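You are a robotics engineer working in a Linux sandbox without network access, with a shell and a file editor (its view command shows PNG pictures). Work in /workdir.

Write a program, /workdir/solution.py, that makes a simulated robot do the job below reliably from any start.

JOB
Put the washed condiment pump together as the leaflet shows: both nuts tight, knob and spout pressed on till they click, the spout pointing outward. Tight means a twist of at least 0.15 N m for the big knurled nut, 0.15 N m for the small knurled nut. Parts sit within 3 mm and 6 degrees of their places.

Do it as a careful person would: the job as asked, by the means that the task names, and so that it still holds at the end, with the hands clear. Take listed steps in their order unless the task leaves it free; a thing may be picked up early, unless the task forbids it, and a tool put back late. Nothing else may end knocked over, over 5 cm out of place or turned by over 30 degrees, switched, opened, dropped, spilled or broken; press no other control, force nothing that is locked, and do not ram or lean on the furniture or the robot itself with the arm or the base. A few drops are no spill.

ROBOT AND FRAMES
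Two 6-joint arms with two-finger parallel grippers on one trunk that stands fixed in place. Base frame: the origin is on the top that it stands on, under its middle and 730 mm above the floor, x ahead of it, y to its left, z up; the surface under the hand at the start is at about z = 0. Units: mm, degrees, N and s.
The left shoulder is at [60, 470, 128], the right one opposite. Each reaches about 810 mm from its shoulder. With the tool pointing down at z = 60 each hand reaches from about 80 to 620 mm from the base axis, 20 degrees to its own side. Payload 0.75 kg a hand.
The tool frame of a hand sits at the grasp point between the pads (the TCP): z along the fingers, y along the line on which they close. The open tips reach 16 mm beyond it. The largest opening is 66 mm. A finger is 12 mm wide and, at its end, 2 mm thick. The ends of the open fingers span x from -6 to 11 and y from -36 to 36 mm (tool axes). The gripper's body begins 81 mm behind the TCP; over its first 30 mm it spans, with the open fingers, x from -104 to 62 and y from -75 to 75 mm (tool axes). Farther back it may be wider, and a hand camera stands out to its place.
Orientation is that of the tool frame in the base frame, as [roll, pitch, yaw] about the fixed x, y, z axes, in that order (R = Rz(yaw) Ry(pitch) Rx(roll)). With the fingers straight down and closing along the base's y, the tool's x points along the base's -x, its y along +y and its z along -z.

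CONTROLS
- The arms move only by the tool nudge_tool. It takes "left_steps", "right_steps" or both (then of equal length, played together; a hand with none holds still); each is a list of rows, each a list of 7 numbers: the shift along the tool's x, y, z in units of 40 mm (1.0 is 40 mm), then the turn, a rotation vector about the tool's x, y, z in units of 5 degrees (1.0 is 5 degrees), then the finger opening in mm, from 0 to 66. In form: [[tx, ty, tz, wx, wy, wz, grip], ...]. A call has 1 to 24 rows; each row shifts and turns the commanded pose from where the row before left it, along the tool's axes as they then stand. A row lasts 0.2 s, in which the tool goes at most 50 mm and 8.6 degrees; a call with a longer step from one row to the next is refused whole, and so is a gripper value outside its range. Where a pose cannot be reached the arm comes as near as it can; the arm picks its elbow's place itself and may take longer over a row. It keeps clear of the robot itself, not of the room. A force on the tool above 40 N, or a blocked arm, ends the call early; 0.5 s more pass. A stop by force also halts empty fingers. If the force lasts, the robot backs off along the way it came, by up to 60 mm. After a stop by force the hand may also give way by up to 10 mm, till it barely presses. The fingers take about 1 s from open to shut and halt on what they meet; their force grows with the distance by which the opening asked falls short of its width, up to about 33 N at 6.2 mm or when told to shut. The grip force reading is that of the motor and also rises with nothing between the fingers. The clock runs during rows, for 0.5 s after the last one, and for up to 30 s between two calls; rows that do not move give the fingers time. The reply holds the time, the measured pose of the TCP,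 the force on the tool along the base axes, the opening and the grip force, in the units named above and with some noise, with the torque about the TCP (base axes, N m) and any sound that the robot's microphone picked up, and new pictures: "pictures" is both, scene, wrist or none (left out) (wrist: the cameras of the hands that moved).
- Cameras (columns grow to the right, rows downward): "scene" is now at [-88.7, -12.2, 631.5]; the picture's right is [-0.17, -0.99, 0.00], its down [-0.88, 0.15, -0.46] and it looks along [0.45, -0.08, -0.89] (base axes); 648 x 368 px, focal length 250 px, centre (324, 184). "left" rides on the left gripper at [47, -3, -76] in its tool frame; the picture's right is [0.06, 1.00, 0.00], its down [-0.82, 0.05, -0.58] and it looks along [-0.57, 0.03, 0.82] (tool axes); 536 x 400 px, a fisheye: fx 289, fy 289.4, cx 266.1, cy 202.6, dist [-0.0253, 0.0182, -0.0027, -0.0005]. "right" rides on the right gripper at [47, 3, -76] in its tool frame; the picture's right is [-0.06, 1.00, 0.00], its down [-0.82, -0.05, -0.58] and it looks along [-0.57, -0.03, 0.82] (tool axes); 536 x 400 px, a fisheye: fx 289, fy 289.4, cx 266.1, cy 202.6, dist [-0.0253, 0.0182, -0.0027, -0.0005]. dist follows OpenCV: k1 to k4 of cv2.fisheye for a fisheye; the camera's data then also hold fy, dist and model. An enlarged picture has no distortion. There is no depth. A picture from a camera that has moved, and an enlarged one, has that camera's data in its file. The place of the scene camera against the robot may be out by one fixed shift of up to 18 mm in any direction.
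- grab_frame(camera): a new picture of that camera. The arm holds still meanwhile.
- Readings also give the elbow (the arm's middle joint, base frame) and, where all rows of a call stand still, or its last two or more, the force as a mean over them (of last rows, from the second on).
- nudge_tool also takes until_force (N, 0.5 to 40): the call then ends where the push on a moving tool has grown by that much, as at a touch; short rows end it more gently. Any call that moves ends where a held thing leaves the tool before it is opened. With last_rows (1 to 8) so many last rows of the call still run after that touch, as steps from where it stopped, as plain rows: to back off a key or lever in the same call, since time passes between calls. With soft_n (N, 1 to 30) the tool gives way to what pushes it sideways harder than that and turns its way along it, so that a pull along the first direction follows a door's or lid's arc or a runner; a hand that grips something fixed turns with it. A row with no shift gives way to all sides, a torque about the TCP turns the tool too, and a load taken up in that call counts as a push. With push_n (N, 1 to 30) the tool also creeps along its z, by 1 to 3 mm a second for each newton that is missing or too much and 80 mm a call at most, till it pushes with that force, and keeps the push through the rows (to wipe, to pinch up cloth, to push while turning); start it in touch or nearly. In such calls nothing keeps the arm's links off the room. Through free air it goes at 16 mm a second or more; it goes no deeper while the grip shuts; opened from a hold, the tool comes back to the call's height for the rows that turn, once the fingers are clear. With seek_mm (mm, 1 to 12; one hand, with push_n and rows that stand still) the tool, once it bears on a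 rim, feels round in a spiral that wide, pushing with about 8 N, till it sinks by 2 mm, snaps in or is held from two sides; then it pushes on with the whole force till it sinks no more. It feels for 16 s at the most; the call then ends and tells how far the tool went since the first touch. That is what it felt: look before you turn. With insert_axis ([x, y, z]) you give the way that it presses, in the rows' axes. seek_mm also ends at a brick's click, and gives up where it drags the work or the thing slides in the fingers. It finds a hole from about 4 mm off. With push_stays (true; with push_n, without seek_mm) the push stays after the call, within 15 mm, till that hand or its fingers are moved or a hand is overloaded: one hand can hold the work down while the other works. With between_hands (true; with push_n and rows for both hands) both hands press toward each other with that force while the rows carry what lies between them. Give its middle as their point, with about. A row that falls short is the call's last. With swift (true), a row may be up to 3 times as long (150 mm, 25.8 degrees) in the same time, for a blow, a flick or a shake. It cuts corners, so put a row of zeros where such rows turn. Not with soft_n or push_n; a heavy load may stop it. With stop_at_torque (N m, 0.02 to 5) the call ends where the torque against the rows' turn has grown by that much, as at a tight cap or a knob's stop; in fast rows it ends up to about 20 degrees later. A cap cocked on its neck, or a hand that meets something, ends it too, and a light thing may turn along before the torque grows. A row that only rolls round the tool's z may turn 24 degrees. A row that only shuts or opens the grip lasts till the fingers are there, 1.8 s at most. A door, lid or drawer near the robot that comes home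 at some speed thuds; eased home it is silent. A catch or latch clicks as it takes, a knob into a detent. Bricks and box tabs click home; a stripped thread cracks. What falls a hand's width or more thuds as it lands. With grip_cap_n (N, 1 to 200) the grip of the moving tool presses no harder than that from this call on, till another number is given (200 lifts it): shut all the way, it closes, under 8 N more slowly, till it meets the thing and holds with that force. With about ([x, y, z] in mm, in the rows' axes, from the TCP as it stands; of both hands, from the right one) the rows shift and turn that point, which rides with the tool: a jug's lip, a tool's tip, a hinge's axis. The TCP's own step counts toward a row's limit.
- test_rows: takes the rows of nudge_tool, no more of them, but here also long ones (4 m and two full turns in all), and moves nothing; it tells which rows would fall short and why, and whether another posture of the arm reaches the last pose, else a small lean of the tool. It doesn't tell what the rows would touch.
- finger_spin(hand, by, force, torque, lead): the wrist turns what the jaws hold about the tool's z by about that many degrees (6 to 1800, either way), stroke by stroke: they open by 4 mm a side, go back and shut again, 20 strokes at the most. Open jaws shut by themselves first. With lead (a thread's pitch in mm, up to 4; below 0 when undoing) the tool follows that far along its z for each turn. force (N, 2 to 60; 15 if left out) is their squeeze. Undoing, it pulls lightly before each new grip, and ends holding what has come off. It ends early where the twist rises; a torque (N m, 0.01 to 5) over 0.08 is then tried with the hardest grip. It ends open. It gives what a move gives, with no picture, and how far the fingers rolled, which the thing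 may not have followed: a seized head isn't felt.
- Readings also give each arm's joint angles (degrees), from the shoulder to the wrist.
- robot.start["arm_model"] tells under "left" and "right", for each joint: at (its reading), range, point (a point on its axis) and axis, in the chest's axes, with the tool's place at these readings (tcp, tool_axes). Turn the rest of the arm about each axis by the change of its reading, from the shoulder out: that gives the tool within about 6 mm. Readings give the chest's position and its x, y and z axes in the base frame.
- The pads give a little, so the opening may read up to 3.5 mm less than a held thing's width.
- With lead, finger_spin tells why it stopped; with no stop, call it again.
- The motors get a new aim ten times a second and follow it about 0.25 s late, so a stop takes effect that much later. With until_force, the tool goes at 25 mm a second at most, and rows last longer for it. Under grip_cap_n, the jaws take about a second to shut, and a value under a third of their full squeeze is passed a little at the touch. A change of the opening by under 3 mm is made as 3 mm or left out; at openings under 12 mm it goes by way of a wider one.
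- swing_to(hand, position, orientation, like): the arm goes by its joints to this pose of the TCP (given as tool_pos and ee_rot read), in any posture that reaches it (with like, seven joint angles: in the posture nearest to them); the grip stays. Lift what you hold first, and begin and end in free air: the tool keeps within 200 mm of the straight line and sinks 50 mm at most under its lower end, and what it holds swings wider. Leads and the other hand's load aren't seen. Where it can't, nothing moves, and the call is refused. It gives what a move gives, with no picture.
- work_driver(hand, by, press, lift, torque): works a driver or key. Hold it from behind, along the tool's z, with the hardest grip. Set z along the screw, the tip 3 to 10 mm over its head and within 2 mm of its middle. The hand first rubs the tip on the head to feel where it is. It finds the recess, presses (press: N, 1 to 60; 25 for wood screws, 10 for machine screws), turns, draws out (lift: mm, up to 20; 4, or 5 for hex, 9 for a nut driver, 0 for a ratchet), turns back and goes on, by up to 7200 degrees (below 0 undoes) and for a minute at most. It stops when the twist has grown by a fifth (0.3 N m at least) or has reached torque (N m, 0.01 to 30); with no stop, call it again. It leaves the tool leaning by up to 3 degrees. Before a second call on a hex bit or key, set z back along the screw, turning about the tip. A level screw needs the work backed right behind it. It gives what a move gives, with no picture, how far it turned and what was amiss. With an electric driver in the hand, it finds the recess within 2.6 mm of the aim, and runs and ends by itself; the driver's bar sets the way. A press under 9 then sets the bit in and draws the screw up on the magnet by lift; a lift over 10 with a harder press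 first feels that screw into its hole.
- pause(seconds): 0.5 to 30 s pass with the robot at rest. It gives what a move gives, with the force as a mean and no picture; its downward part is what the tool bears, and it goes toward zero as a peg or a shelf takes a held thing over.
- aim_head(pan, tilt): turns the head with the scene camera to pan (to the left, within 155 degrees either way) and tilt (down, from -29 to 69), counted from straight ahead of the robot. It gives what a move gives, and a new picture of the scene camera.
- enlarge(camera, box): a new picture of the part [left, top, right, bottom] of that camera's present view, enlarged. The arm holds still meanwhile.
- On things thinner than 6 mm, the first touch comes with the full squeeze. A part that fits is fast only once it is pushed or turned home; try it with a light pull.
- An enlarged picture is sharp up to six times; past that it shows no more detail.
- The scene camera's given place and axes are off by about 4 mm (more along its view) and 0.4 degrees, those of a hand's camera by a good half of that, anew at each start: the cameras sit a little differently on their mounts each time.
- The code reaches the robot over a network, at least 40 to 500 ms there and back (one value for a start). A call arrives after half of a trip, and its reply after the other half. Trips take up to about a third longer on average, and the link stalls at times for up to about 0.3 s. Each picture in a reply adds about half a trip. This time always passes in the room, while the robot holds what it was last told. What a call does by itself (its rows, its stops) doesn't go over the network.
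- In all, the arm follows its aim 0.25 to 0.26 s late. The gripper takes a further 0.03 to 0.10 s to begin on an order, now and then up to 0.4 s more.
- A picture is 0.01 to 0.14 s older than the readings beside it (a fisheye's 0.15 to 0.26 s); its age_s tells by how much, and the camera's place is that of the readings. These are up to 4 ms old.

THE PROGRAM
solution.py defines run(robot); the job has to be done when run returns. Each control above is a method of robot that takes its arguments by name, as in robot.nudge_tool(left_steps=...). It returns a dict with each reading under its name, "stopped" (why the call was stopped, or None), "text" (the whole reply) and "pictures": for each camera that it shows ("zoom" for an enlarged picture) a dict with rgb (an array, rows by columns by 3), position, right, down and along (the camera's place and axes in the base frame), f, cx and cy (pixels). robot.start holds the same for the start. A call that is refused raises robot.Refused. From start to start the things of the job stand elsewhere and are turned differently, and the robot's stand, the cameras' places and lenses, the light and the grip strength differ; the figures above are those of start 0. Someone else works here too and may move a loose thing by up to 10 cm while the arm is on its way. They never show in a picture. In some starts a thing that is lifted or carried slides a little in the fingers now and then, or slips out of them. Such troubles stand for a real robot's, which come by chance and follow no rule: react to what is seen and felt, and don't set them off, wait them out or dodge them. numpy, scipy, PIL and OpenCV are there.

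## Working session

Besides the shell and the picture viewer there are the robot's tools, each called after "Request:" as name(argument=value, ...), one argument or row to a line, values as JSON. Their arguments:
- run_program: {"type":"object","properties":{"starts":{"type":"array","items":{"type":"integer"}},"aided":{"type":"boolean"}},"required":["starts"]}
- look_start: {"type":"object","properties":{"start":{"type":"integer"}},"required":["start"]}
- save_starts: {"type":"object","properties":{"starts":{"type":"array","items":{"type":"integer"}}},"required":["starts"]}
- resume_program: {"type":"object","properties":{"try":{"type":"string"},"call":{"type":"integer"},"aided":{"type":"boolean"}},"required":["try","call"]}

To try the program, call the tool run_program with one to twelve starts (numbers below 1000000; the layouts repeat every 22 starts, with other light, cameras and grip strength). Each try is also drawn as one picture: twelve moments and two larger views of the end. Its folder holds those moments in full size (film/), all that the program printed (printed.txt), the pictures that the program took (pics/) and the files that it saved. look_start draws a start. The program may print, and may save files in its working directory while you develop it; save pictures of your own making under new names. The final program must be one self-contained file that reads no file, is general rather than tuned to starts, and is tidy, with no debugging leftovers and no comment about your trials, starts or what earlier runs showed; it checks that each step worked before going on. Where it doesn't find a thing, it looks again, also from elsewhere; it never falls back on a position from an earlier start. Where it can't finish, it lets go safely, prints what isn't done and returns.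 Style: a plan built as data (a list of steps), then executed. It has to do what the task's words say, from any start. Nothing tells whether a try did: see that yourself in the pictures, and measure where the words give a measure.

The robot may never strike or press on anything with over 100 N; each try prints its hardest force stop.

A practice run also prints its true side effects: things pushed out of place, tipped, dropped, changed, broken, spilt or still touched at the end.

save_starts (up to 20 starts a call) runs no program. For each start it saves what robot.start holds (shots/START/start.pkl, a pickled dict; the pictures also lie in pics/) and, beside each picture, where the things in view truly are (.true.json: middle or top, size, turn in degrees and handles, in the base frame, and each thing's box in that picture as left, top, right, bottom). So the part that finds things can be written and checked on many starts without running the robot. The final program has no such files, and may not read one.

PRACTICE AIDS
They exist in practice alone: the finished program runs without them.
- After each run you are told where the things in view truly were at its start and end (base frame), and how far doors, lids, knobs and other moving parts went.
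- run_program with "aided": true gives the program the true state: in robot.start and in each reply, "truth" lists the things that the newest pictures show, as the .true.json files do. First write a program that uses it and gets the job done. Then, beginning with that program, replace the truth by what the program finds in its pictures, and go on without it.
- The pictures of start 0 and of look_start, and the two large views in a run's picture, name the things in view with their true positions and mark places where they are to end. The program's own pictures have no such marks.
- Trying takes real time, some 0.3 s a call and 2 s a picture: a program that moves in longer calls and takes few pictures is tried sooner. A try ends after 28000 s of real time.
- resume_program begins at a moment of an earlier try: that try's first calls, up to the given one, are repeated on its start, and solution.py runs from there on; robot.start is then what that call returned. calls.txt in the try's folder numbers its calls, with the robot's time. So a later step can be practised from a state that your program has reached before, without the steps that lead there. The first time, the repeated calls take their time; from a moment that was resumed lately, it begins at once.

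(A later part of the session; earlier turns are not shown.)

```bash
cd /workdir; cat src/40_chain.py src/45_parts.py src/50_arm.py
```

```text
# ---------------------------------------------------------------------------
# Kinematics of an arm: waist, shoulder, elbow, forearm roll, wrist, wrist roll.
# ---------------------------------------------------------------------------

JOINTS = [0, 1, 3, 4, 5, 6]
JOINT_AXES = np.array([Z, Y, Y, Z, Y, Z])
DOWN = np.diag([-1.0, 1.0, -1.0])


def hinge(axis, degrees):
    c, s = np.cos(np.radians(degrees)), np.sin(np.radians(degrees))
    return np.array([[c, -s, 0], [s, c, 0], [0, 0, 1]] if axis[2] else [[c, 0, s], [0, 1, 0], [-s, 0, c]])


class Chain:
    def __init__(self, model, chest):
        at, axes, points = (np.array(model[key], float)[JOINTS] for key in ("at", "axis", "point"))
        shoulder, elbow, wrist = points[[1, 2, 4]]
        self.signs = np.ones(6)
        R = np.eye(3)
        for j, axis in enumerate(JOINT_AXES):
            self.signs[j] = np.sign(axes[j] @ R @ axis)
            R = R @ hinge(axis, self.signs[j] * at[j])
            if j == 1:
                upper = R.T @ (elbow - shoulder) * (1, 0, 1)
        self.shoulder = shoulder + chest[2] * Z
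        self.links = np.array([0 * Z, upper, 0 * Z, norm(wrist - elbow) * Z, 0 * Z, norm(model["tcp"] - wrist) * Z])
        self.low, self.high = np.sort(np.array(model["range"])[JOINTS] * self.signs[:, None]).T

    def skeleton(self, q):
        """The joints' places and axes, and the tool's pose."""
        p, R, places, axes = self.shoulder, np.eye(3), [], []
        for axis, angle, link in zip(JOINT_AXES, q, self.links):
            R = R @ hinge(axis, angle)
            places.append(p)
            axes.append(R @ axis)
            p = p + R @ link
        return np.array(places), np.array(axes), frame(p, R)

    def pose(self, q):
        return self.skeleton(q)[2]

    def jacobian(self, q):
        places, axes, T = self.skeleton(q)
        return np.vstack([np.radians(np.cross(axes, T[:3, 3] - places)).T, axes.T])

    def postures(self, T):
        """The joint angles that reach a pose with the elbow up: one set for each side of the wrist."""
        w = T[:3, 3] - T[:3, :3] @ self.links[5] - self.shoulder
        a, b, c = norm(self.links[1]), self.links[3, 2], norm(w)
        if not abs(a - b) + 20 < c < a + b - 2:
            return []
        lean = np.degrees(np.arctan2(np.hypot(*w[:2]), w[2]))
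        upper = lean - np.degrees(np.arccos((a * a + c * c - b * b) / (2 * a * c)))
        fore = lean + np.degrees(np.arccos((b * b + c * c - a * a) / (2 * b * c)))
        shoulder = upper - angle_between(self.links[1], Z)
        R = (hinge(Z, bearing(w)) @ hinge(Y, fore)).T @ T[:3, :3]
        roll, bend, spin = bearing(R[:, 2]), angle_between(R[:, 2], Z), bearing(R[2] * (-1, 1, 1))
        arm = bearing(w), shoulder, fore - shoulder
        return [vec(*arm, roll, bend, spin), vec(*arm, wrap(roll + 180), -bend, wrap(spin + 180))]

    def room(self, q):
        """Degrees left to the nearest joint limit."""
        return np.minimum(q - self.low, self.high - q).min()
# ---------------------------------------------------------------------------
# The pump's parts and what stands round them. A part's origin is the middle of
# its foot as it sits in the pump; the spout and the riser point along x.
# ---------------------------------------------------------------------------

BARREL, RISER = vec(-33, 0, 0), vec(37, 0, 0)


def fillet(radius, height, size, top):
    """The profile of a rounded rim."""
    angles = np.radians((90, 60, 30, 0) if top else (0, 30, 60, 90))
    return [(radius - size + size * np.sin(a), height + (-size if top else size) * (1 - np.cos(a))) for a in angles]


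def spout_shapes():
    path = [(13.5, 0, 27.4), (44.5, 0, 31.3), (53.5, 0, 27.6), (63.6, 0, 15.2)]
    cap = Lathe([(14.5, 0), *fillet(14.5, 36, 2.5, True)], rings=[(11.3, 0, -1)])
    return [cap] + [pipe(a, b, 5.4, rims=(False, b is path[-1])) for a, b in zip(path, path[1:])]


def rests(*ways):
    """Rotations in which a thing may lie: each way is (spin, pitch, step between yaws)."""
    return [turn(Z * yaw) @ turn(Y * pitch) @ turn(Z * spin)
            for spin, pitch, step in ways for yaw in range(0, 360, step)]


STANDING, INVERTED, LYING = (0, 0, 360), (0, 180, 360), (0, 90, 20)
Kind = namedtuple("Kind", "thing tone rests")


def kind(name, shapes, tone, ways):
    return name, Kind(Thing(name, shapes), tone, rests(*ways))


COLLAR = [drum(12, 0, 15, rings=[(6.3, 15, 1), (6.3, 0, -1)])]
KINDS = dict([
    kind("body", [Slab(oblong(134.4, 74.5, 18), 0, 17.8),
                  drum(20.9, 17.8, 85, place=frame(BARREL)),
                  drum(18, 85, 107, rings=[(15.3, 107, 1)], place=frame(BARREL)),
                  drum(13.9, 17.8, 85, place=frame(RISER)),
                  drum(11, 85, 128, rings=[(7.6, 128, 1)], place=frame(RISER))], None, [(0, 0, 10)]),
    kind("cover plate", [Slab(oblong(148, 58), 0, 8, holes=[(BARREL[0], 0, 18.9), (RISER[0], 0, 11.8)])],
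         "black", [(0, 0, 6)]),
    kind("inlet ball", [Ball(9.5)], "white", [STANDING]),
    kind("outlet ball", [Ball(7)], "red", [STANDING]),
    kind("first collar", COLLAR, "yellow", [STANDING, (0, 26, 45), (0, 90, 30)]),
    kind("second collar", COLLAR, "yellow", [STANDING, (0, 26, 45), (0, 90, 30)]),
    kind("knob", [Lathe(fillet(18.8, 12.2, 2.7, False) + fillet(18.8, 26, 2.7, True)),
                  drum(10.8, 0, 12.2, rings=[(6.1, 0, -1)], rims=(True, False))],
         "black", [STANDING, INVERTED, LYING, (0, 22, 60), (0, 55, 30)]),
    kind("big nut", [drum(23.5, 0, 21, rings=[(6.3, 21, 1), (18.4, 0, -1)])],
         None, [STANDING, INVERTED, (0, 13, 60), (0, 90, 30)]),
    kind("small nut", [drum(16.5, 0, 14, rings=[(11.4, 14, 1), (11.4, 0, -1)])],
         None, [STANDING, (0, 18, 60), (0, 90, 30)]),
    kind("plunger", [Lathe([(14, 0), (14.9, 1), (14.9, 16.3)], rings=[(14.9, 6, 0), (14.9, 9.6, 0)]),
                     Lathe([(5.9, 16.3), (5.9, 96.5), (4.9, 97.5)])], "white", [STANDING, (0, 96.3, 10)]),
    kind("spout", spout_shapes(), None, [(0, 0, 15), (0, 178, 12), (82, 90, 12), (-82, 90, 12)]),
    kind("spring", [Coil(12.85, 1.1, np.interp(np.arange(199) / 22, (0.75, 8.25), (1.15, 56.85)), 22)], None, [(0, 0, 45)] + [(spin, 90, 15) for spin in (0, 90, 180, 270)]),
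    kind("peg board", [Slab(oblong(169, 219), 0, 8),
                       drum(10.3, 8, 32.5, place=frame((-40, 75.3, 0))),
                       drum(9.3, 8, 25, place=frame((-45, 0.3, 0))),
                       drum(20.1, 8, 19.7, rings=[(15.9, 19.7, 1)], place=frame((40, 5.4, 0))),
                       drum(11, 8, 10.5, rings=[(7, 10.5, 1)], place=frame((-45, -70, 0))),
                       drum(8.8, 8, 10, rings=[(5, 10, 1)], place=frame((40, -70, 0)))], "blue", [(0, 0, 3)]),
    kind("drying board", [Slab(oblong(189, 229), 0, 8)]
         + [Slab(np.array(oblong(8, 68)) + (x, 74), 8, 20) for x in (-60, 60)], "blue", [(0, 0, 3)]),
    kind("leaflet", [Slab(np.array(oblong(300, 420)) - (150, 0), -3, 0)], "white", [(0, 119.5, 3)]),
])
BOARDS = ("peg board", "drying board")
PARTS = [name for name in KINDS if name not in (*BOARDS, "leaflet")]

FOOT = Thing("trunk foot", [drum(50.3, 0, 32.6, rims=(False, True))], frame((1.8, 0.3, 0)))
POLE = Thing("trunk", [pipe((0, 0, 30), (-150, 0, 560), 30)])
ARM_BASE = Thing("arm base", [Slab([111 * heading(22.5 + 45 * k)[:2] for k in range(8)], 0, 20), drum(72, 20, 150)])


# ---------------------------------------------------------------------------
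# An arm: where its tool truly is, and how to get it where it should be.
# ---------------------------------------------------------------------------

FRICTION = vec(0.12, 0.6, 0.45, 0.2, 0.25, 0.08)
TIP = 16.5
PAD = vec(2, 0, 0)
WIDEST = 66.0
HAND = [block((-18, 18), (-75, 75), (-100, -76)), block((-110, -60), (-28, 28), (-135, -98)),
        block((38, 62), (-14, 14), (-94, -68)), block((-62, 45), (-22, 22), (-130, -84)),
        block((-35, 35), (-32, 32), (-210, -130))]


def finger(side, opening):
    sections = ((TIP, (-4, 8.5), (0, 2.5)), (-35, (-20, 22), (2, 24)), (-52, (-25, 27), (4, 27)),
                (-78, (-20, 20), (7, 27)))
    return Hull([(x, side * (opening / 2 + u), z) for z, xs, us in sections for x in xs for u in us])


@functools.lru_cache(maxsize=None)
def jaws(opening):
    return Thing("fingers", [finger(1, opening), finger(-1, opening)])


class Link:
    """The robot's controls, and its latest readings."""

    def __init__(self, robot):
        self.robot, self.now = robot, robot.start

    def __call__(self, control, **arguments):
        reply = getattr(self.robot, control)(**arguments)
        self.now = {**self.now, **reply}
        return reply


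class Arm:
    """errors holds the offsets of the joints, of the arm's base and of the camera's mount, as the
    camera has shown them so far. lag is how far the joints' aims lie from where they come to rest."""

    def __init__(self, link, side):
        self.link, self.side = link, side
        start = link.robot.start
        self.chain = Chain(start["arm_model"][side], start["chest position"])
        self.aim = self.read_pose
        self.lag = np.zeros(6)
        self.grip = min(WIDEST, self.width)
        self.lens = View(start["pictures"][side])
        self.mount = inverse(self.read_pose) @ self.lens.told
        self.errors = np.zeros(18)
        self.doubt = spread(1.5, 1.5, 1.5, 3, 3, 3, 5, 5, 5, 0.3, 0.3, 0.3, 2.5, 2.5, 2.5, 0.3, 0.3, 0.3)
        self.held = None

    def reading(self, name):
        return np.array(self.link.now[f"{self.side}_{name}"], float)

    @property
    def width(self):
        return float(self.reading("width"))

    @property
    def read_pose(self):
        return frame(self.reading("tool_pos"), Rotation.from_euler("xyz", self.reading("ee_rot"), True).as_matrix())

    @property
    def q(self):
        """The joint angles, made finer by the tool's reading."""
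        q = self.reading("joint angles")[JOINTS] * self.chain.signs
        weight = vec(1, 1, 1, 1.4, 1.4, 1.4) * 0.7
        J = self.chain.jacobian(q) * weight[:, None]
        return q + np.linalg.solve(J.T @ J + np.eye(6), J.T @ (difference(self.read_pose, self.chain.pose(q)) * weight))

    def pose_at(self, q, errors=None):
        errors = self.errors if errors is None else errors
        return motion(errors[6:12], self.chain.shoulder) @ self.chain.pose(q + errors[:6])

    def camera_at(self, q, errors=None):
        errors = self.errors if errors is None else errors
        return self.pose_at(q, errors) @ self.mount @ motion(errors[12:], 0 * Z)

    @property
    def tool(self):
        return self.pose_at(self.q)

    @property
    def fingers(self):
        return jaws(round(self.width)).at(self.tool)

    @property
    def load(self):
        """The held thing, in the base frame."""
        return self.held.moved(self.tool)

    def postures(self, T):
        nominal = inverse(motion(self.errors[6:12], self.chain.shoulder)) @ T
        found = [np.r_[q[:5] - self.errors[:5], wrap(q[5] - self.errors[5])] for q in self.chain.postures(nominal)]
        return [q for q in found if self.chain.room(q) > 3]

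    def line(self, q, T, mm=10.0):
        """Joint angles along the straight way from posture q to a pose, or None."""
        begin, path = self.pose_at(q), [q]
        way = difference(T, begin)
        count = int(max(norm(way[:3]) / mm, norm(way[3:]) / 5)) + 1
        for k in range(count):
            near = [p for p in self.postures(between(begin, T, (k + 1) / count)) if np.abs(p - path[-1]).max() < 25]
            if not near:
                return None
            path.append(near[0])
        return path[1:]

    def sweep(self, a, b, mm=30.0):
        """Joint angles along the way from one posture to another."""
        poses = [self.chain.pose(q) for q in np.linspace(a, b, 9)]
        steps = np.array([difference(*pair) for pair in zip(poses, poses[1:])])
        count = int(8 * max(norm(steps[:, :3], axis=1).max() / mm, norm(steps[:, 3:], axis=1).max() / 6)) + 1
        return list(np.linspace(a, b, count + 1)[1:])

    def play(self, aims, **options):
        """Sends the tool's aim through the poses."""
        rows = []
        for aim in aims:
            step, self.aim = inverse(self.aim) @ aim, aim
            row = np.r_[step[:3, 3] / 40, rotvec_of(step[:3, :3]) / 5]
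            pieces = int(max(norm(row[:3]) / 1.2, norm(row[3:]) / 1.7)) + 1
            for k in range(pieces):
                piece = inverse(between(np.eye(4), step, k / pieces)) @ between(np.eye(4), step, (k + 1) / pieces)
                rows.append([*(piece[:3, 3] / 40).tolist(), *(rotvec_of(piece[:3, :3]) / 5).tolist(), self.grip])
        for first in range(0, len(rows), 24):
            reply = self.link("nudge_tool", **{f"{self.side}_steps": rows[first:first + 24]}, **options)
            if reply["stopped"]:
                break
        return reply

    def follow(self, path, learn=0.7, **options):
        """Drives the joints along a path, each aimed ahead by its friction."""
        steps = np.diff([self.q, *path], axis=0)
        ahead = FRICTION * np.clip(steps / 0.03, -1, 1)
        aims = [self.q + ahead[0], *(path + ahead)]
        reply = self.play([self.chain.pose(q + self.lag) for q in aims], **options)
        if not reply["stopped"]:
            self.lag = self.lag + learn * (path[-1] - self.q)
        return reply

    def rest(self):
        """Takes the strain off the joints, so that they do not creep."""
        self.play([self.chain.pose(self.q + self.lag)])

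    def glide(self, T, mm=10.0, **options):
        path = self.line(self.q, T, mm)
        if path is None:
            raise Setback("the arm does not reach there")
        return self.follow(path, **options)

    def settle(self, T, mm=0.6, tries=5):
        for _ in range(tries):
            if norm(T[:3, 3] - self.tool[:3, 3]) < mm:
                break
            self.glide(T)

    def set_grip(self, opening, **options):
        self.grip = float(np.clip(opening, 0, WIDEST))
        return self.play([self.aim], **options)

    def view(self, around=None):
        """A picture from the hand's camera: whole, or enlarged round some points."""
        camera = self.camera_at(self.q)
        if around is None:
            return View(self.link("grab_frame", camera=self.side)["pictures"][self.side], camera)
        self.lens.T, size = camera, self.lens.size
        pixels = np.clip(self.lens.project(around), 0, size)
        half = np.clip(np.ptp(pixels, axis=0).max() / 2 + 15, 60, 150)
        middle = np.clip((pixels.min(0) + pixels.max(0)) / 2, half, size - half)
        box = [int(edge) for edge in (*(middle - half), *(middle + half))]
        return View(self.link("enlarge", camera=self.side, box=box)["pictures"]["zoom"], camera)

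    def calibrate(self, view, things, hiders, rolls=(0,)):
        """Corrects the arm's errors, and the view's pose, by things whose places are known."""
        q = self.q
        camera = self.camera_at(q)
        H = np.transpose([difference(self.camera_at(q, self.errors + 0.01 * e), camera) * 100 for e in np.eye(18)])
        lever = np.eye(6)
        lever[:3, 3:] = np.radians(np.cross(np.eye(3), view.eye - view.on_level(view.centre, 0)[0])).T
        doubt = H @ self.doubt @ H.T + spread(0.3, 0.3, 0.3, 0.08, 0.08, 0.08) \
            + lever @ spread(0.5, 0.5, 0.4, 0.15, 0.15, 0.2) @ lever.T
        found = sight(things, view, view.eye, doubt, hiders, rolls)
        if found.share < 0.55 or found.count < 60:
            return found
        shown = difference(inverse(found.move) @ camera, camera)
        gain = self.doubt @ H.T
        self.errors = self.errors + gain @ np.linalg.solve(doubt, shown)
        self.doubt = self.doubt - gain @ found.information @ np.linalg.solve(np.eye(6) + doubt @ found.information, gain.T)
        view.T = self.camera_at(q) @ inverse(camera) @ view.T
        return found
```

```bash
cd /workdir; for f in build.py dbg.py known.py p2.py p3.py show.sh lib.py mont.py; do echo "=== $f"; cat dev/$f; done
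```

```text
=== build.py
import glob,sys
src=''.join(open(f).read() for f in sorted(glob.glob('/workdir/src/[0-9]*.py')))
for f in sys.argv[1:]: src+='\n\n'+open('/workdir/dev/'+f).read()
open('/workdir/solution.py','w').write(src); compile(src,'solution.py','exec'); print(len(src.splitlines()),'lines')
=== dbg.py
import pickle, time, sys, os
from PIL import Image
np.set_printoptions(precision=2,suppress=True,linewidth=200)
LOG=open('log.txt','a'); T0=time.time(); NCALL=[0]; NPIC=[0]
def log(*a): print('[%d %.0fs]'%(NCALL[0],time.time()-T0),*a,file=LOG,flush=True)
_call=Link.__call__
def _logged(self,control,**k):
    r=_call(self,control,**k); NCALL[0]+=1
    if r.get('stopped'): log('STOPPED',control,r['stopped'])
    for line in r['text'].split('\n'):
        if not line.startswith(('left','right','chest','head pan','time_s')) and 'times; it has' not in line and line.strip(): log('TEXT',control,line)
    return r
Link.__call__=_logged
def snap(view,groups,tag,hiders=()):
    im=np.clip(view.image,0,255).astype(np.uint8).copy()
    for things,color in zip(groups,[(255,0,255),(0,255,0),(255,255,0)]):
        if not things: continue
        for p in view.outline(things,[h for h in hiders if h not in things],6.0)[1]:
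            cv2.circle(im,(int(p[0]*16),int(p[1]*16)),14,color,-1,cv2.LINE_AA,4)
    NPIC[0]+=1; name='d%03d_%s.jpg'%(NPIC[0],tag.replace(' ','_')); Image.fromarray(im).save(name,quality=88)
    d=dict(view.__dict__,fields={}); d['image']=np.clip(view.image*256,0,65535).astype(np.uint16)
    pickle.dump((d,[[(t.name,t.T) for t in g] for g in groups],[(t.name,t.T,getattr(t,'opening',None)) for t in hiders]),open(name[:4]+'.pkl','wb')); return name

_jaws=jaws
def jaws(o):
    t=_jaws(o); t.opening=o; return t
=== known.py
def known_world(s):
    sys.path.insert(0,'/workdir/dev'); import models as m
    M,Zs,truth=m.views_of(s); W={}
    names={'pump body':'body','big knurled nut':'big nut','small knurled nut':'small nut','plunger knob':'knob','pump spout':'spout'}
    for o in truth:
        n=names.get(o['name'],o['name'])
        if n=='portion collar': n='second collar' if 'first collar' in W else 'first collar'
        if n not in KINDS: continue
        c=np.array(o['centre']); t=KINDS[n].thing
        if o['tilt']==0: T=frame((c[0],c[1],o['foot_top_z'][0]),turn(Z*o['yaw']))
        else:
            R=turn(Z*(o['yaw']+180))@turn(Y*178); T=frame(c-R@t.centre,R)
        best=None
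        for R in ([np.eye(3)] if n not in('spout','spring') else [turn(Z*a) for a in range(0,360,30 if n=='spring' else 180)]):
            u=t.at(about(c,R)@T); F=sight([u],M,u.middle,spread(1,1,.1,.05,.05,3) if n!='spout' else spread(3,3,.5,1,1,3))
            if best is None or F.share>best[0]: best=(F.share,u.moved(F.move))
        W[n]=best[1]; log(n,round(best[0],2),W[n].T[:3,3])
    t=KINDS['peg board'].thing; best=None
    for yaw in range(-110,-70,4):
        u=t.at(frame((344,35,0),turn(Z*yaw))); F=sight([u],M,u.middle,spread(12,12,.1,.05,.05,3))
        if best is None or F.share>best[0]: best=(F.share,u.moved(F.move))
    W['peg board']=best[1]; log('peg',best[0],best[1].T[:3,3])
    return W

def save(tag,A,W):
    link=A.link; A.link=None; d=dict(A.__dict__); A.link=link
    d['chain']=None; d['lens']=None; d['held']=None if A.held is None else (A.held.name,A.held.T)
    pickle.dump((d,{n:t.T for n,t in W.items()},NCALL[0]),open('state_%s.pkl'%tag,'wb')); log('SAVED',tag)
def restore(robot,path,s=0):
    d,Ts,n=pickle.load(open('/workdir/runs/'+path,'rb')); NCALL[0]=n
    link=Link(robot); now=robot.start
    class Fake: start=pickle.load(open('/workdir/shots/%d/start.pkl'%s,'rb'))
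    fl=Link(Fake); A=Arm(fl,'right'); 
    for k,v in d.items():
        if k not in('chain','lens','link'): setattr(A,k,v)
    if A.held is not None: A.held=KINDS[A.held[0]].thing.at(A.held[1])
    A.link=link; link.now={**Fake.start,**now}
    return A,{n:KINDS[n].thing.at(T) for n,T in Ts.items()}
=== p2.py
PUMP=['body']
def others(W,*but): return [t for n,t in W.items() if n not in but]
def goto(A,T,lift=8):
    q=min(A.postures(T),key=lambda q:np.abs(q-A.q).sum()); up=vec(0,-lift,0,0,0,0); a=A.q
    A.follow(A.sweep(a,a+up)+A.sweep(a+up,q+up)+A.sweep(q+up,q))
def calib(A,W):
    for k,(p,yaw,tilt) in enumerate([((300,-230,290),0,0),((330,-200,230),80,0),((300,-60,200),170,15),((260,-330,170),-70,20),((200,-150,140),20,10)]):
        T=frame(p,turn(Z*yaw)@turn(Y*tilt)@DOWN); goto(A,T,0); A.rest()
        V=A.view(); things=list(W.values()); before=A.camera_at(A.q)
        F=A.calibrate(V,things,[A.fingers],(-6,-3,0,3,6) if k==0 else (0,))
        log('cal',round(F.share,2),F.count,difference(A.camera_at(A.q),before),snap(V,[things,[A.fingers]],'cal',[A.fingers]))
    log(A.errors.reshape(3,6))

def top(thing,g):
    h,deep,yaw,tilt=g; R=thing.T[:3,:3]@turn(Z*yaw)@turn(Y*-tilt)@DOWN
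    return frame(apply(thing.T,(0,0,h))-R@(PAD+(TIP-deep)*Z),R)
def see(A,W,name,s=2):
    t=W[name]; V=A.view(t.beads()); F=sight([t],V,t.middle,spread(s,s,s/2,.3,.3,1 if name in('cover plate','spout') else .01 if name!='spring' else 10),[A.fingers]+others(W,name))
    W[name]=t.moved(F.move); log('see',name,round(F.share,2),F.count,difference(W[name].T,t.T),snap(V,[[W[name]],[A.fingers]],name,[A.fingers]))
def pick(A,W,name,h,deep,yaw,tilt,opening,force=200):
    R=W[name].T[:3,:3]; g=h,deep,yaw-(bearing(R[:,0]) if name!='cover plate' else 0),tilt
    T=top(W[name],g); A.grip=opening; back=-T[:3,2]
    goto(A,shifted(T,60*back)); A.rest()
    V=A.view(); before=A.camera_at(A.q); F=A.calibrate(V,list(W.values()),[A.fingers]); log('cal',round(F.share,2),F.count,difference(A.camera_at(A.q),before))
    see(A,W,name); T=top(W[name],g)
    for k in (25,10,4,0):
        A.glide(shifted(T,k*back)); log('  k',k,difference(A.tool,shifted(T,k*back))[:3],A.reading('ft_force'))
    A.rest(); see(A,W,name,1); T=top(W[name],g); log('at',difference(A.tool,T))
    A.set_grip(0,grip_cap_n=force); log('width',A.width,A.reading('gripper_force'),difference(A.tool,T))
    A.held=W.pop(name).moved(inverse(A.tool))
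    A.glide(shifted(A.tool,30*Z)); A.rest(); inhand(A,W)
def inhand(A,W,V=None):
    t=A.load; V=V or A.view(t.beads()); F=sight([t],V,A.tool[:3,3],spread(1.5,1.5,1.5,1.5,1.5,1 if t.name in('cover plate','spout') else .01 if t.name!='spring' else 5),[A.fingers])
    new=t.moved(F.move).moved(inverse(A.tool)); log('held',round(F.share,2),F.count,difference(new.T,A.held.T),'mid',new.middle,'axis',new.axis,snap(V,[[t.moved(F.move)],[A.fingers]],'held',[A.fingers])); A.held=new
def lookpump(A,W,tag='pump'):
    things=[W[n] for n in PUMP]; hid=[A.fingers]+([A.load] if A.held else [])
    V=A.view(np.concatenate([t.beads() for t in things])); F=sight(things,V,W['body'].middle,spread(1.5,1.5,.7,.2,.2,.5),hid)
    log('pump',round(F.share,2),F.count,difference(F.move@W['body'].T,W['body'].T))
    for n in PUMP: W[n]=W[n].moved(F.move)
    log(snap(V,[[W[n] for n in PUMP],[A.load] if A.held else []],tag,hid))
def carry_pose(A,W,spot,z,yaw):
    B=W['body'].T; R=turn_onto(turn(Z*yaw)@DOWN@A.held.axis,B[:3,2])@turn(Z*yaw)@DOWN
    return frame(apply(B,spot+z*Z)-R@A.held.T[:3,3],R)
def where(A,W,spot): 
    p=apply(inverse(W['body'].T),A.load.T[:3,3])-spot; return np.r_[p,angle_between(A.load.axis,W['body'].axis)]
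def down(A,W,spot,yaw,zs,**k):
    for z in zs:
        A.glide(carry_pose(A,W,spot,z,yaw),**k); log('  z',z,where(A,W,spot),A.reading('ft_force'))
def release(A,W,by=10,up=60):
    A.rest(); t=A.load; A.set_grip(A.width+by); A.held=None; W[t.name]=t
    A.glide(shifted(A.tool,up*Z)); A.rest()
def seek(A,W,spot,**k):
    t=A.link.now['time_s']
    r=A.link('nudge_tool',right_steps=[[0,0,0,0,0,0,A.grip]]*2,insert_axis=(A.tool[:3,:3].T@-Z).tolist(),**k); log('seek',where(A,W,spot),A.reading('ft_force'),round(r['time_s']-t,1))
    A.aim=A.read_pose; A.lag=vec(0,-.35,-.5,0,.3,0)
def scene(A,W,tag,point=None):
    V=View(A.link.now['pictures']['scene']) if False else View(pickle.load(open('/workdir/shots/0/start.pkl','rb'))['pictures']['scene'])
    u,v=V.project(apply(W['body'].T,(0,0,130)))[0]; u=int(u-54); v=int(max(0,v-40))
    r=A.link('enlarge',camera='scene',box=[u,v,u+108,v+80]); snap(View(r['pictures']['zoom']),[],tag)

_sight=sight
def sight(things,V,pivot,D,H=(),rolls=(0,)):
    if things[0].name!='spring' or len(things)>1: return _sight(things,V,pivot,D,H,rolls)
    t=things[0]; res=[]
    for a in range(0,360,40):
        S=about(t.middle,turn(t.axis*a)); F=_sight([t.moved(S)],V,pivot,D,H); F=F._replace(move=F.move@S); res.append((V.agreement([t.moved(F.move)],H),F))
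    return max(res,key=lambda r:r[0])[1]
def peck(A,W,spot,yaw,entry,offsets):
    for o in offsets:
        s=spot+(o[0],o[1],0)
        for z in (entry+9,entry+3): A.glide(carry_pose(A,W,s,z,yaw))
        w0=where(A,W,spot)
        A.glide(carry_pose(A,W,s,entry-4,yaw),mm=3,learn=0); w=where(A,W,spot); log('peck',o,w0[:3],w,A.reading('ft_force'))
        if w[2]<entry-2.2 and A.reading('ft_force')[2]<5.5: return True
    return False
=== p3.py
def run(robot):
    A,W=restore(robot,'018_start0/state_spring.pkl'); inhand(A,W)
    for d in ((1,0),(-1,0),(0,1),(0,-1)):
        peck(A,W,BARREL,45,107,[np.array(d)*r for r in (3,2.2,1.6,1.1,.6,0,0,0)])
    down(A,W,BARREL,45,(95,85,76),learn=0); release(A,W,4); W['spring']=W['spring'].at(W['body'].T@frame(BARREL+30*Z)); lookpump(A,W)
    pick(A,W,'plunger',85,10,83,0,40)
    goto(A,carry_pose(A,W,BARREL,130,90),14); A.rest(); lookpump(A,W); inhand(A,W); save('plunger',A,W)
    for d in ((1,0),(-1,0),(0,1),(0,-1)):
        peck(A,W,BARREL,90,107,[np.array(d)*r for r in (3,2.2,1.6,1.1,.6,0,0,0)])
    down(A,W,BARREL,90,(98,94,90,86,82),learn=0)
    release(A,W,8,25); see(A,W,'plunger',3); log(apply(inverse(W['body'].T),W['plunger'].T[:3,3]))
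    pick(A,W,'cover plate',4,6,180,0,66); scene(A,W,'plunger'); save('plate',A,W)
=== show.sh
#!/bin/bash
# show.sh run [first picture] [cols]
cd /workdir/runs/$1*; grep -v 'grab_frame taken' log.txt | tail -n +${4:-1}; python /workdir/dev/mont.py /workdir/pics/a.png ${3:-5} $(ls d*.jpg | tail -n +${2:-1})
=== lib.py
import glob, pickle, json, sys, os, time
for _f in sorted(glob.glob('/workdir/src/[0-9]*.py')):
    exec(compile(open(_f).read(), _f, 'exec'), globals())
from PIL import Image
sys.path.insert(0,'/workdir/dev')
from mont import mont
np.set_printoptions(precision=2,suppress=True,linewidth=170)
def draw(view, things, hiders=(), up=1, crop=None, color=(255,0,255), spacing=4.0, base=None):
    im=np.clip(view.image,0,255).astype(np.uint8) if base is None else base
    _,px,_=view.outline(things,hiders,spacing)
    o=np.zeros(2)
    if crop is not None and len(px):
        lo=np.maximum(px.min(0)-crop,0).astype(int); hi=(px.max(0)+crop).astype(int)
        im=im[lo[1]:hi[1],lo[0]:hi[0]]; o=lo
    im=cv2.resize(im,None,fx=up,fy=up,interpolation=cv2.INTER_CUBIC)
    for p in px:
        q=((p-o+0.5)*up-0.5)*16
        cv2.circle(im,(int(q[0]),int(q[1])),14,color,-1,cv2.LINE_AA,4)
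    return im
def survey_rec(s):
    d=glob.glob(f'/workdir/runs/00[78]_start{s}')[0]
    L=pickle.load(open(d+'/rec.pkl','rb'))
    truth={}
    for n,k,r in L:
        for o in r.get('truth',[]) or []: truth[(o['name'],tuple(o['centre']))]=o
    scene=[r for n,k,r in L if n=='aim_head'][0]['pictures']['scene']
    zooms=[r['pictures']['zoom'] for n,k,r in L if n=='enlarge']
    return scene,zooms,list(truth.values())
def mosaic_of(scene,zooms):
    tiles=[]
    for z in zooms[:9]:
        k=z['f']/scene['f']; u=int(round(scene['cx']-z['cx']/k)); v=int(round(scene['cy']-z['cy']/k))
        ref=scene['rgb'][v:v+92,u:u+162].astype(np.float32); small=cv2.resize(z['rgb'],(162,92),interpolation=cv2.INTER_AREA).astype(np.float32)
        ok=(ref.max(2)<240)&(ref.min(2)>30)
        g=np.median(ref[ok]/np.maximum(small[ok],1),axis=0)
        tiles.append(np.clip(z['rgb']*g,0,255).astype(np.uint8))
    M=np.vstack([np.hstack(tiles[3*i:3*i+3]) for i in range(3)])
    return dict(zooms[0],rgb=M)

def load_view(run,k):
    d,groups,hid=pickle.load(open(glob.glob(f'/workdir/runs/{run:03d}_*/d{k:03d}.pkl')[0],'rb'))
    V=View.__new__(View); V.__dict__=d; V.image=d['image'].astype(np.float32)/256
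    mk=lambda n,T,o=None: (jaws(o) if n=='fingers' else KINDS[n].thing).at(T)
    return V,[[mk(*t) for t in g if t[0] in KINDS] for g in groups],[mk(*t) for t in hid if t[0] in KINDS or t[0]=='fingers']
=== mont.py
import sys
from PIL import Image
def mont(files,out,cols=3,w=536,h=400):
    rows=(len(files)+cols-1)//cols
    W=Image.new('RGB',(cols*w,rows*h))
    from PIL import ImageDraw
    for k,f in enumerate(files):
        im=Image.open(f).convert('RGB') if isinstance(f,str) else Image.fromarray(f)
        s=min(w/im.width,h/im.height)
        im=im.resize((int(im.width*s),int(im.height*s)),Image.LANCZOS)
        if isinstance(f,str): ImageDraw.Draw(im).text((3,3),f.split('/')[-1],fill=(255,0,255))
        W.paste(im,((k%cols)*w,(k//cols)*h))
    W.save(out)
if __name__=='__main__':
    mont(sys.argv[3:],sys.argv[1],int(sys.argv[2]),340,340)
```

View /workdir/start0/pics/000_scene.png

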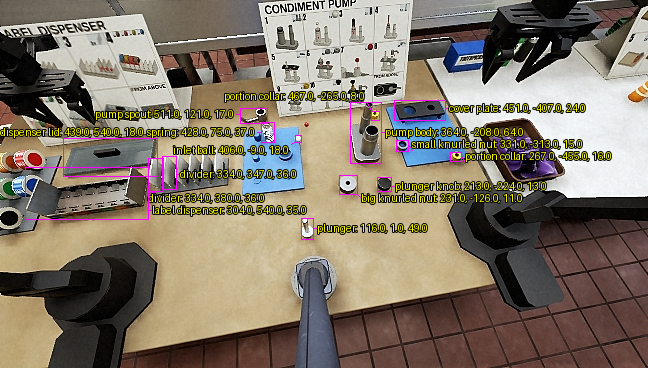

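```bash
cd /workdir; ls pics | head -80; ls runs/002_start0/pics runs/004_start0/pics runs/005_start0/pics | head -80; cat shots/0/pics/*scene*.true.json | head -c 3000
```

```text
a.png
b.png
leaf0.png
m.png
m0.png
ov0.png
ov1.png
ov2.png
ov3.png
z1.png
z18.png
z2.png
runs/002_start0/pics:
000_left.json
000_left.png
000_right.json
000_right.png
000_scene.json
000_scene.png
001_scene.json
001_scene.png
002_zoom.json
002_zoom.png
003_zoom.json
003_zoom.png
004_zoom.json
004_zoom.png
005_zoom.json
005_zoom.png
006_zoom.json
006_zoom.png

runs/004_start0/pics:
000_left.json
000_left.png
000_right.json
000_right.png
000_scene.json
000_scene.png
001_scene.json
001_scene.png
002_zoom.json
002_zoom.png
003_zoom.json
003_zoom.png

runs/005_start0/pics:
000_left.json
000_left.png
000_right.json
000_right.png
000_scene.json
000_scene.png
001_scene.json
001_scene.png
002_zoom.json
002_zoom.png
003_zoom.json
003_zoom.png
004_zoom.json
004_zoom.png
005_zoom.json
005_zoom.png
006_zoom.json
006_zoom.png
007_zoom.json
007_zoom.png
008_zoom.json
008_zoom.png
009_zoom.json
009_zoom.png
010_zoom.json
010_zoom.png
016_right.json
016_right.png
021_right.json
021_right.png
027_right.json
027_right.png
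033_right.json
033_right.png
039_right.json
039_right.png
045_right.json
045_right.png
051_right.json
051_right.png
057_right.json
057_right.png
063_right.json
063_right.png
069_right.json
{"time_s": 0.0, "things": [{"name": "pump body", "centre": [364.0, -208.0, 64.0], "size": [136.0, 76.0, 128.0], "yaw": -5.0, "tilt": 0, "foot_top_z": [0.0, 128.0], "box": [350, 102, 381, 163]}, {"name": "inlet ball", "centre": [406.0, -9.0, 18.0], "size": [19.0, 19.0, 19.0], "yaw": 36.0, "tilt": 0, "foot_top_z": [8.0, 27.0], "box": [295, 135, 301, 142]}, {"name": "outlet ball", "centre": [464.0, -43.0, 7.0], "size": [14.0, 14.0, 14.0], "yaw": -135.0, "tilt": 0, "foot_top_z": [0.0, 14.0]}, {"name": "spring", "centre": [428.0, 75.0, 37.0], "size": [28.0, 28.0, 58.0], "yaw": -17.0, "tilt": 0, "foot_top_z": [8.0, 66.0], "box": [261, 122, 274, 142]}, {"name": "plunger", "centre": [116.0, 1.0, 49.0], "size": [30.0, 30.0, 98.0], "yaw": -24.0, "tilt": 0, "foot_top_z": [0.0, 98.0], "box": [301, 218, 313, 239]}, {"name": "cover plate", "centre": [451.0, -407.0, 24.0], "size": [148.0, 58.0, 8.0], "yaw": -91.0, "tilt": 0, "foot_top_z": [20.0, 28.0], "box": [394, 100, 445, 120]}, {"name": "portion collar", "centre": [267.0, -455.0, 16.0], "size": [24.0, 24.0, 15.0], "yaw": 30.0, "tilt": 0, "foot_top_z": [8.0, 23.0], "box": [450, 152, 461, 161]}, {"name": "portion collar", "centre": [467.0, -265.0, 8.0], "size": [24.0, 24.0, 15.0], "yaw": 19.0, "tilt": 0, "foot_top_z": [0.0, 15.0], "box": [371, 111, 379, 120]}, {"name": "big knurled nut", "centre": [231.0, -126.0, 11.0], "size": [47.0, 47.0, 21.0], "yaw": -151.0, "tilt": 0, "foot_top_z": [0.0, 21.0], "box": [339, 175, 357, 194]}, {"name": "small knurled nut", "centre": [331.0, -313.0, 15.0], "size": [33.0, 33.0, 14.0], "yaw": -177.0, "tilt": 0, "foot_top_z":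 [8.0, 22.0], "box": [396, 140, 408, 151]}, {"name": "plunger knob", "centre": [213.0, -224.0, 13.0], "size": [38.0, 38.0, 26.0], "yaw": 66.0, "tilt": 0, "foot_top_z": [0.0, 26.0], "box": [377, 177, 391, 191]}, {"name": "pump spout", "centre": [511.0, 121.0, 17.0], "size": [83.0, 29.0, 40.0], "yaw": 95.0, "tilt": 178, "foot_top_z": [-4.0, 39.0], "box": [240, 108, 267, 123]}, {"name": "divider", "centre": [334.0, 380.0, 36.0], "size": [3.0, 75.0, 60.0], "yaw": -90.0, "tilt": 0, "foot_top_z": [6.0, 66.0], "box": [148, 158, 163, 191]}, {"name": "dispenser lid", "centre": [439.0, 540.0, 18.0], "size": [237.0, 92.0, 36.0], "yaw": -90.0, "tilt": 0, "foot_top_z": [0.0, 36.0], "box": [63, 138, 157, 176]}, {"name": "divider", "centre": [334.0, 347.0, 36.0], "size": [3.0, 75.0, 60.0], "yaw": -90.0, "tilt": 0, "foot_top_z": [6.0, 66.0], "box": [162, 156, 176, 189]}, {"name": "label dispenser", "centre": [304.0, 540.0, 35.0], "size": [229.0, 84.0, 70.0], "yaw": -90.0, "tilt": 0, "foot_top_z": [0.0, 70.0], "box": [25, 167, 148, 219]}]}
```

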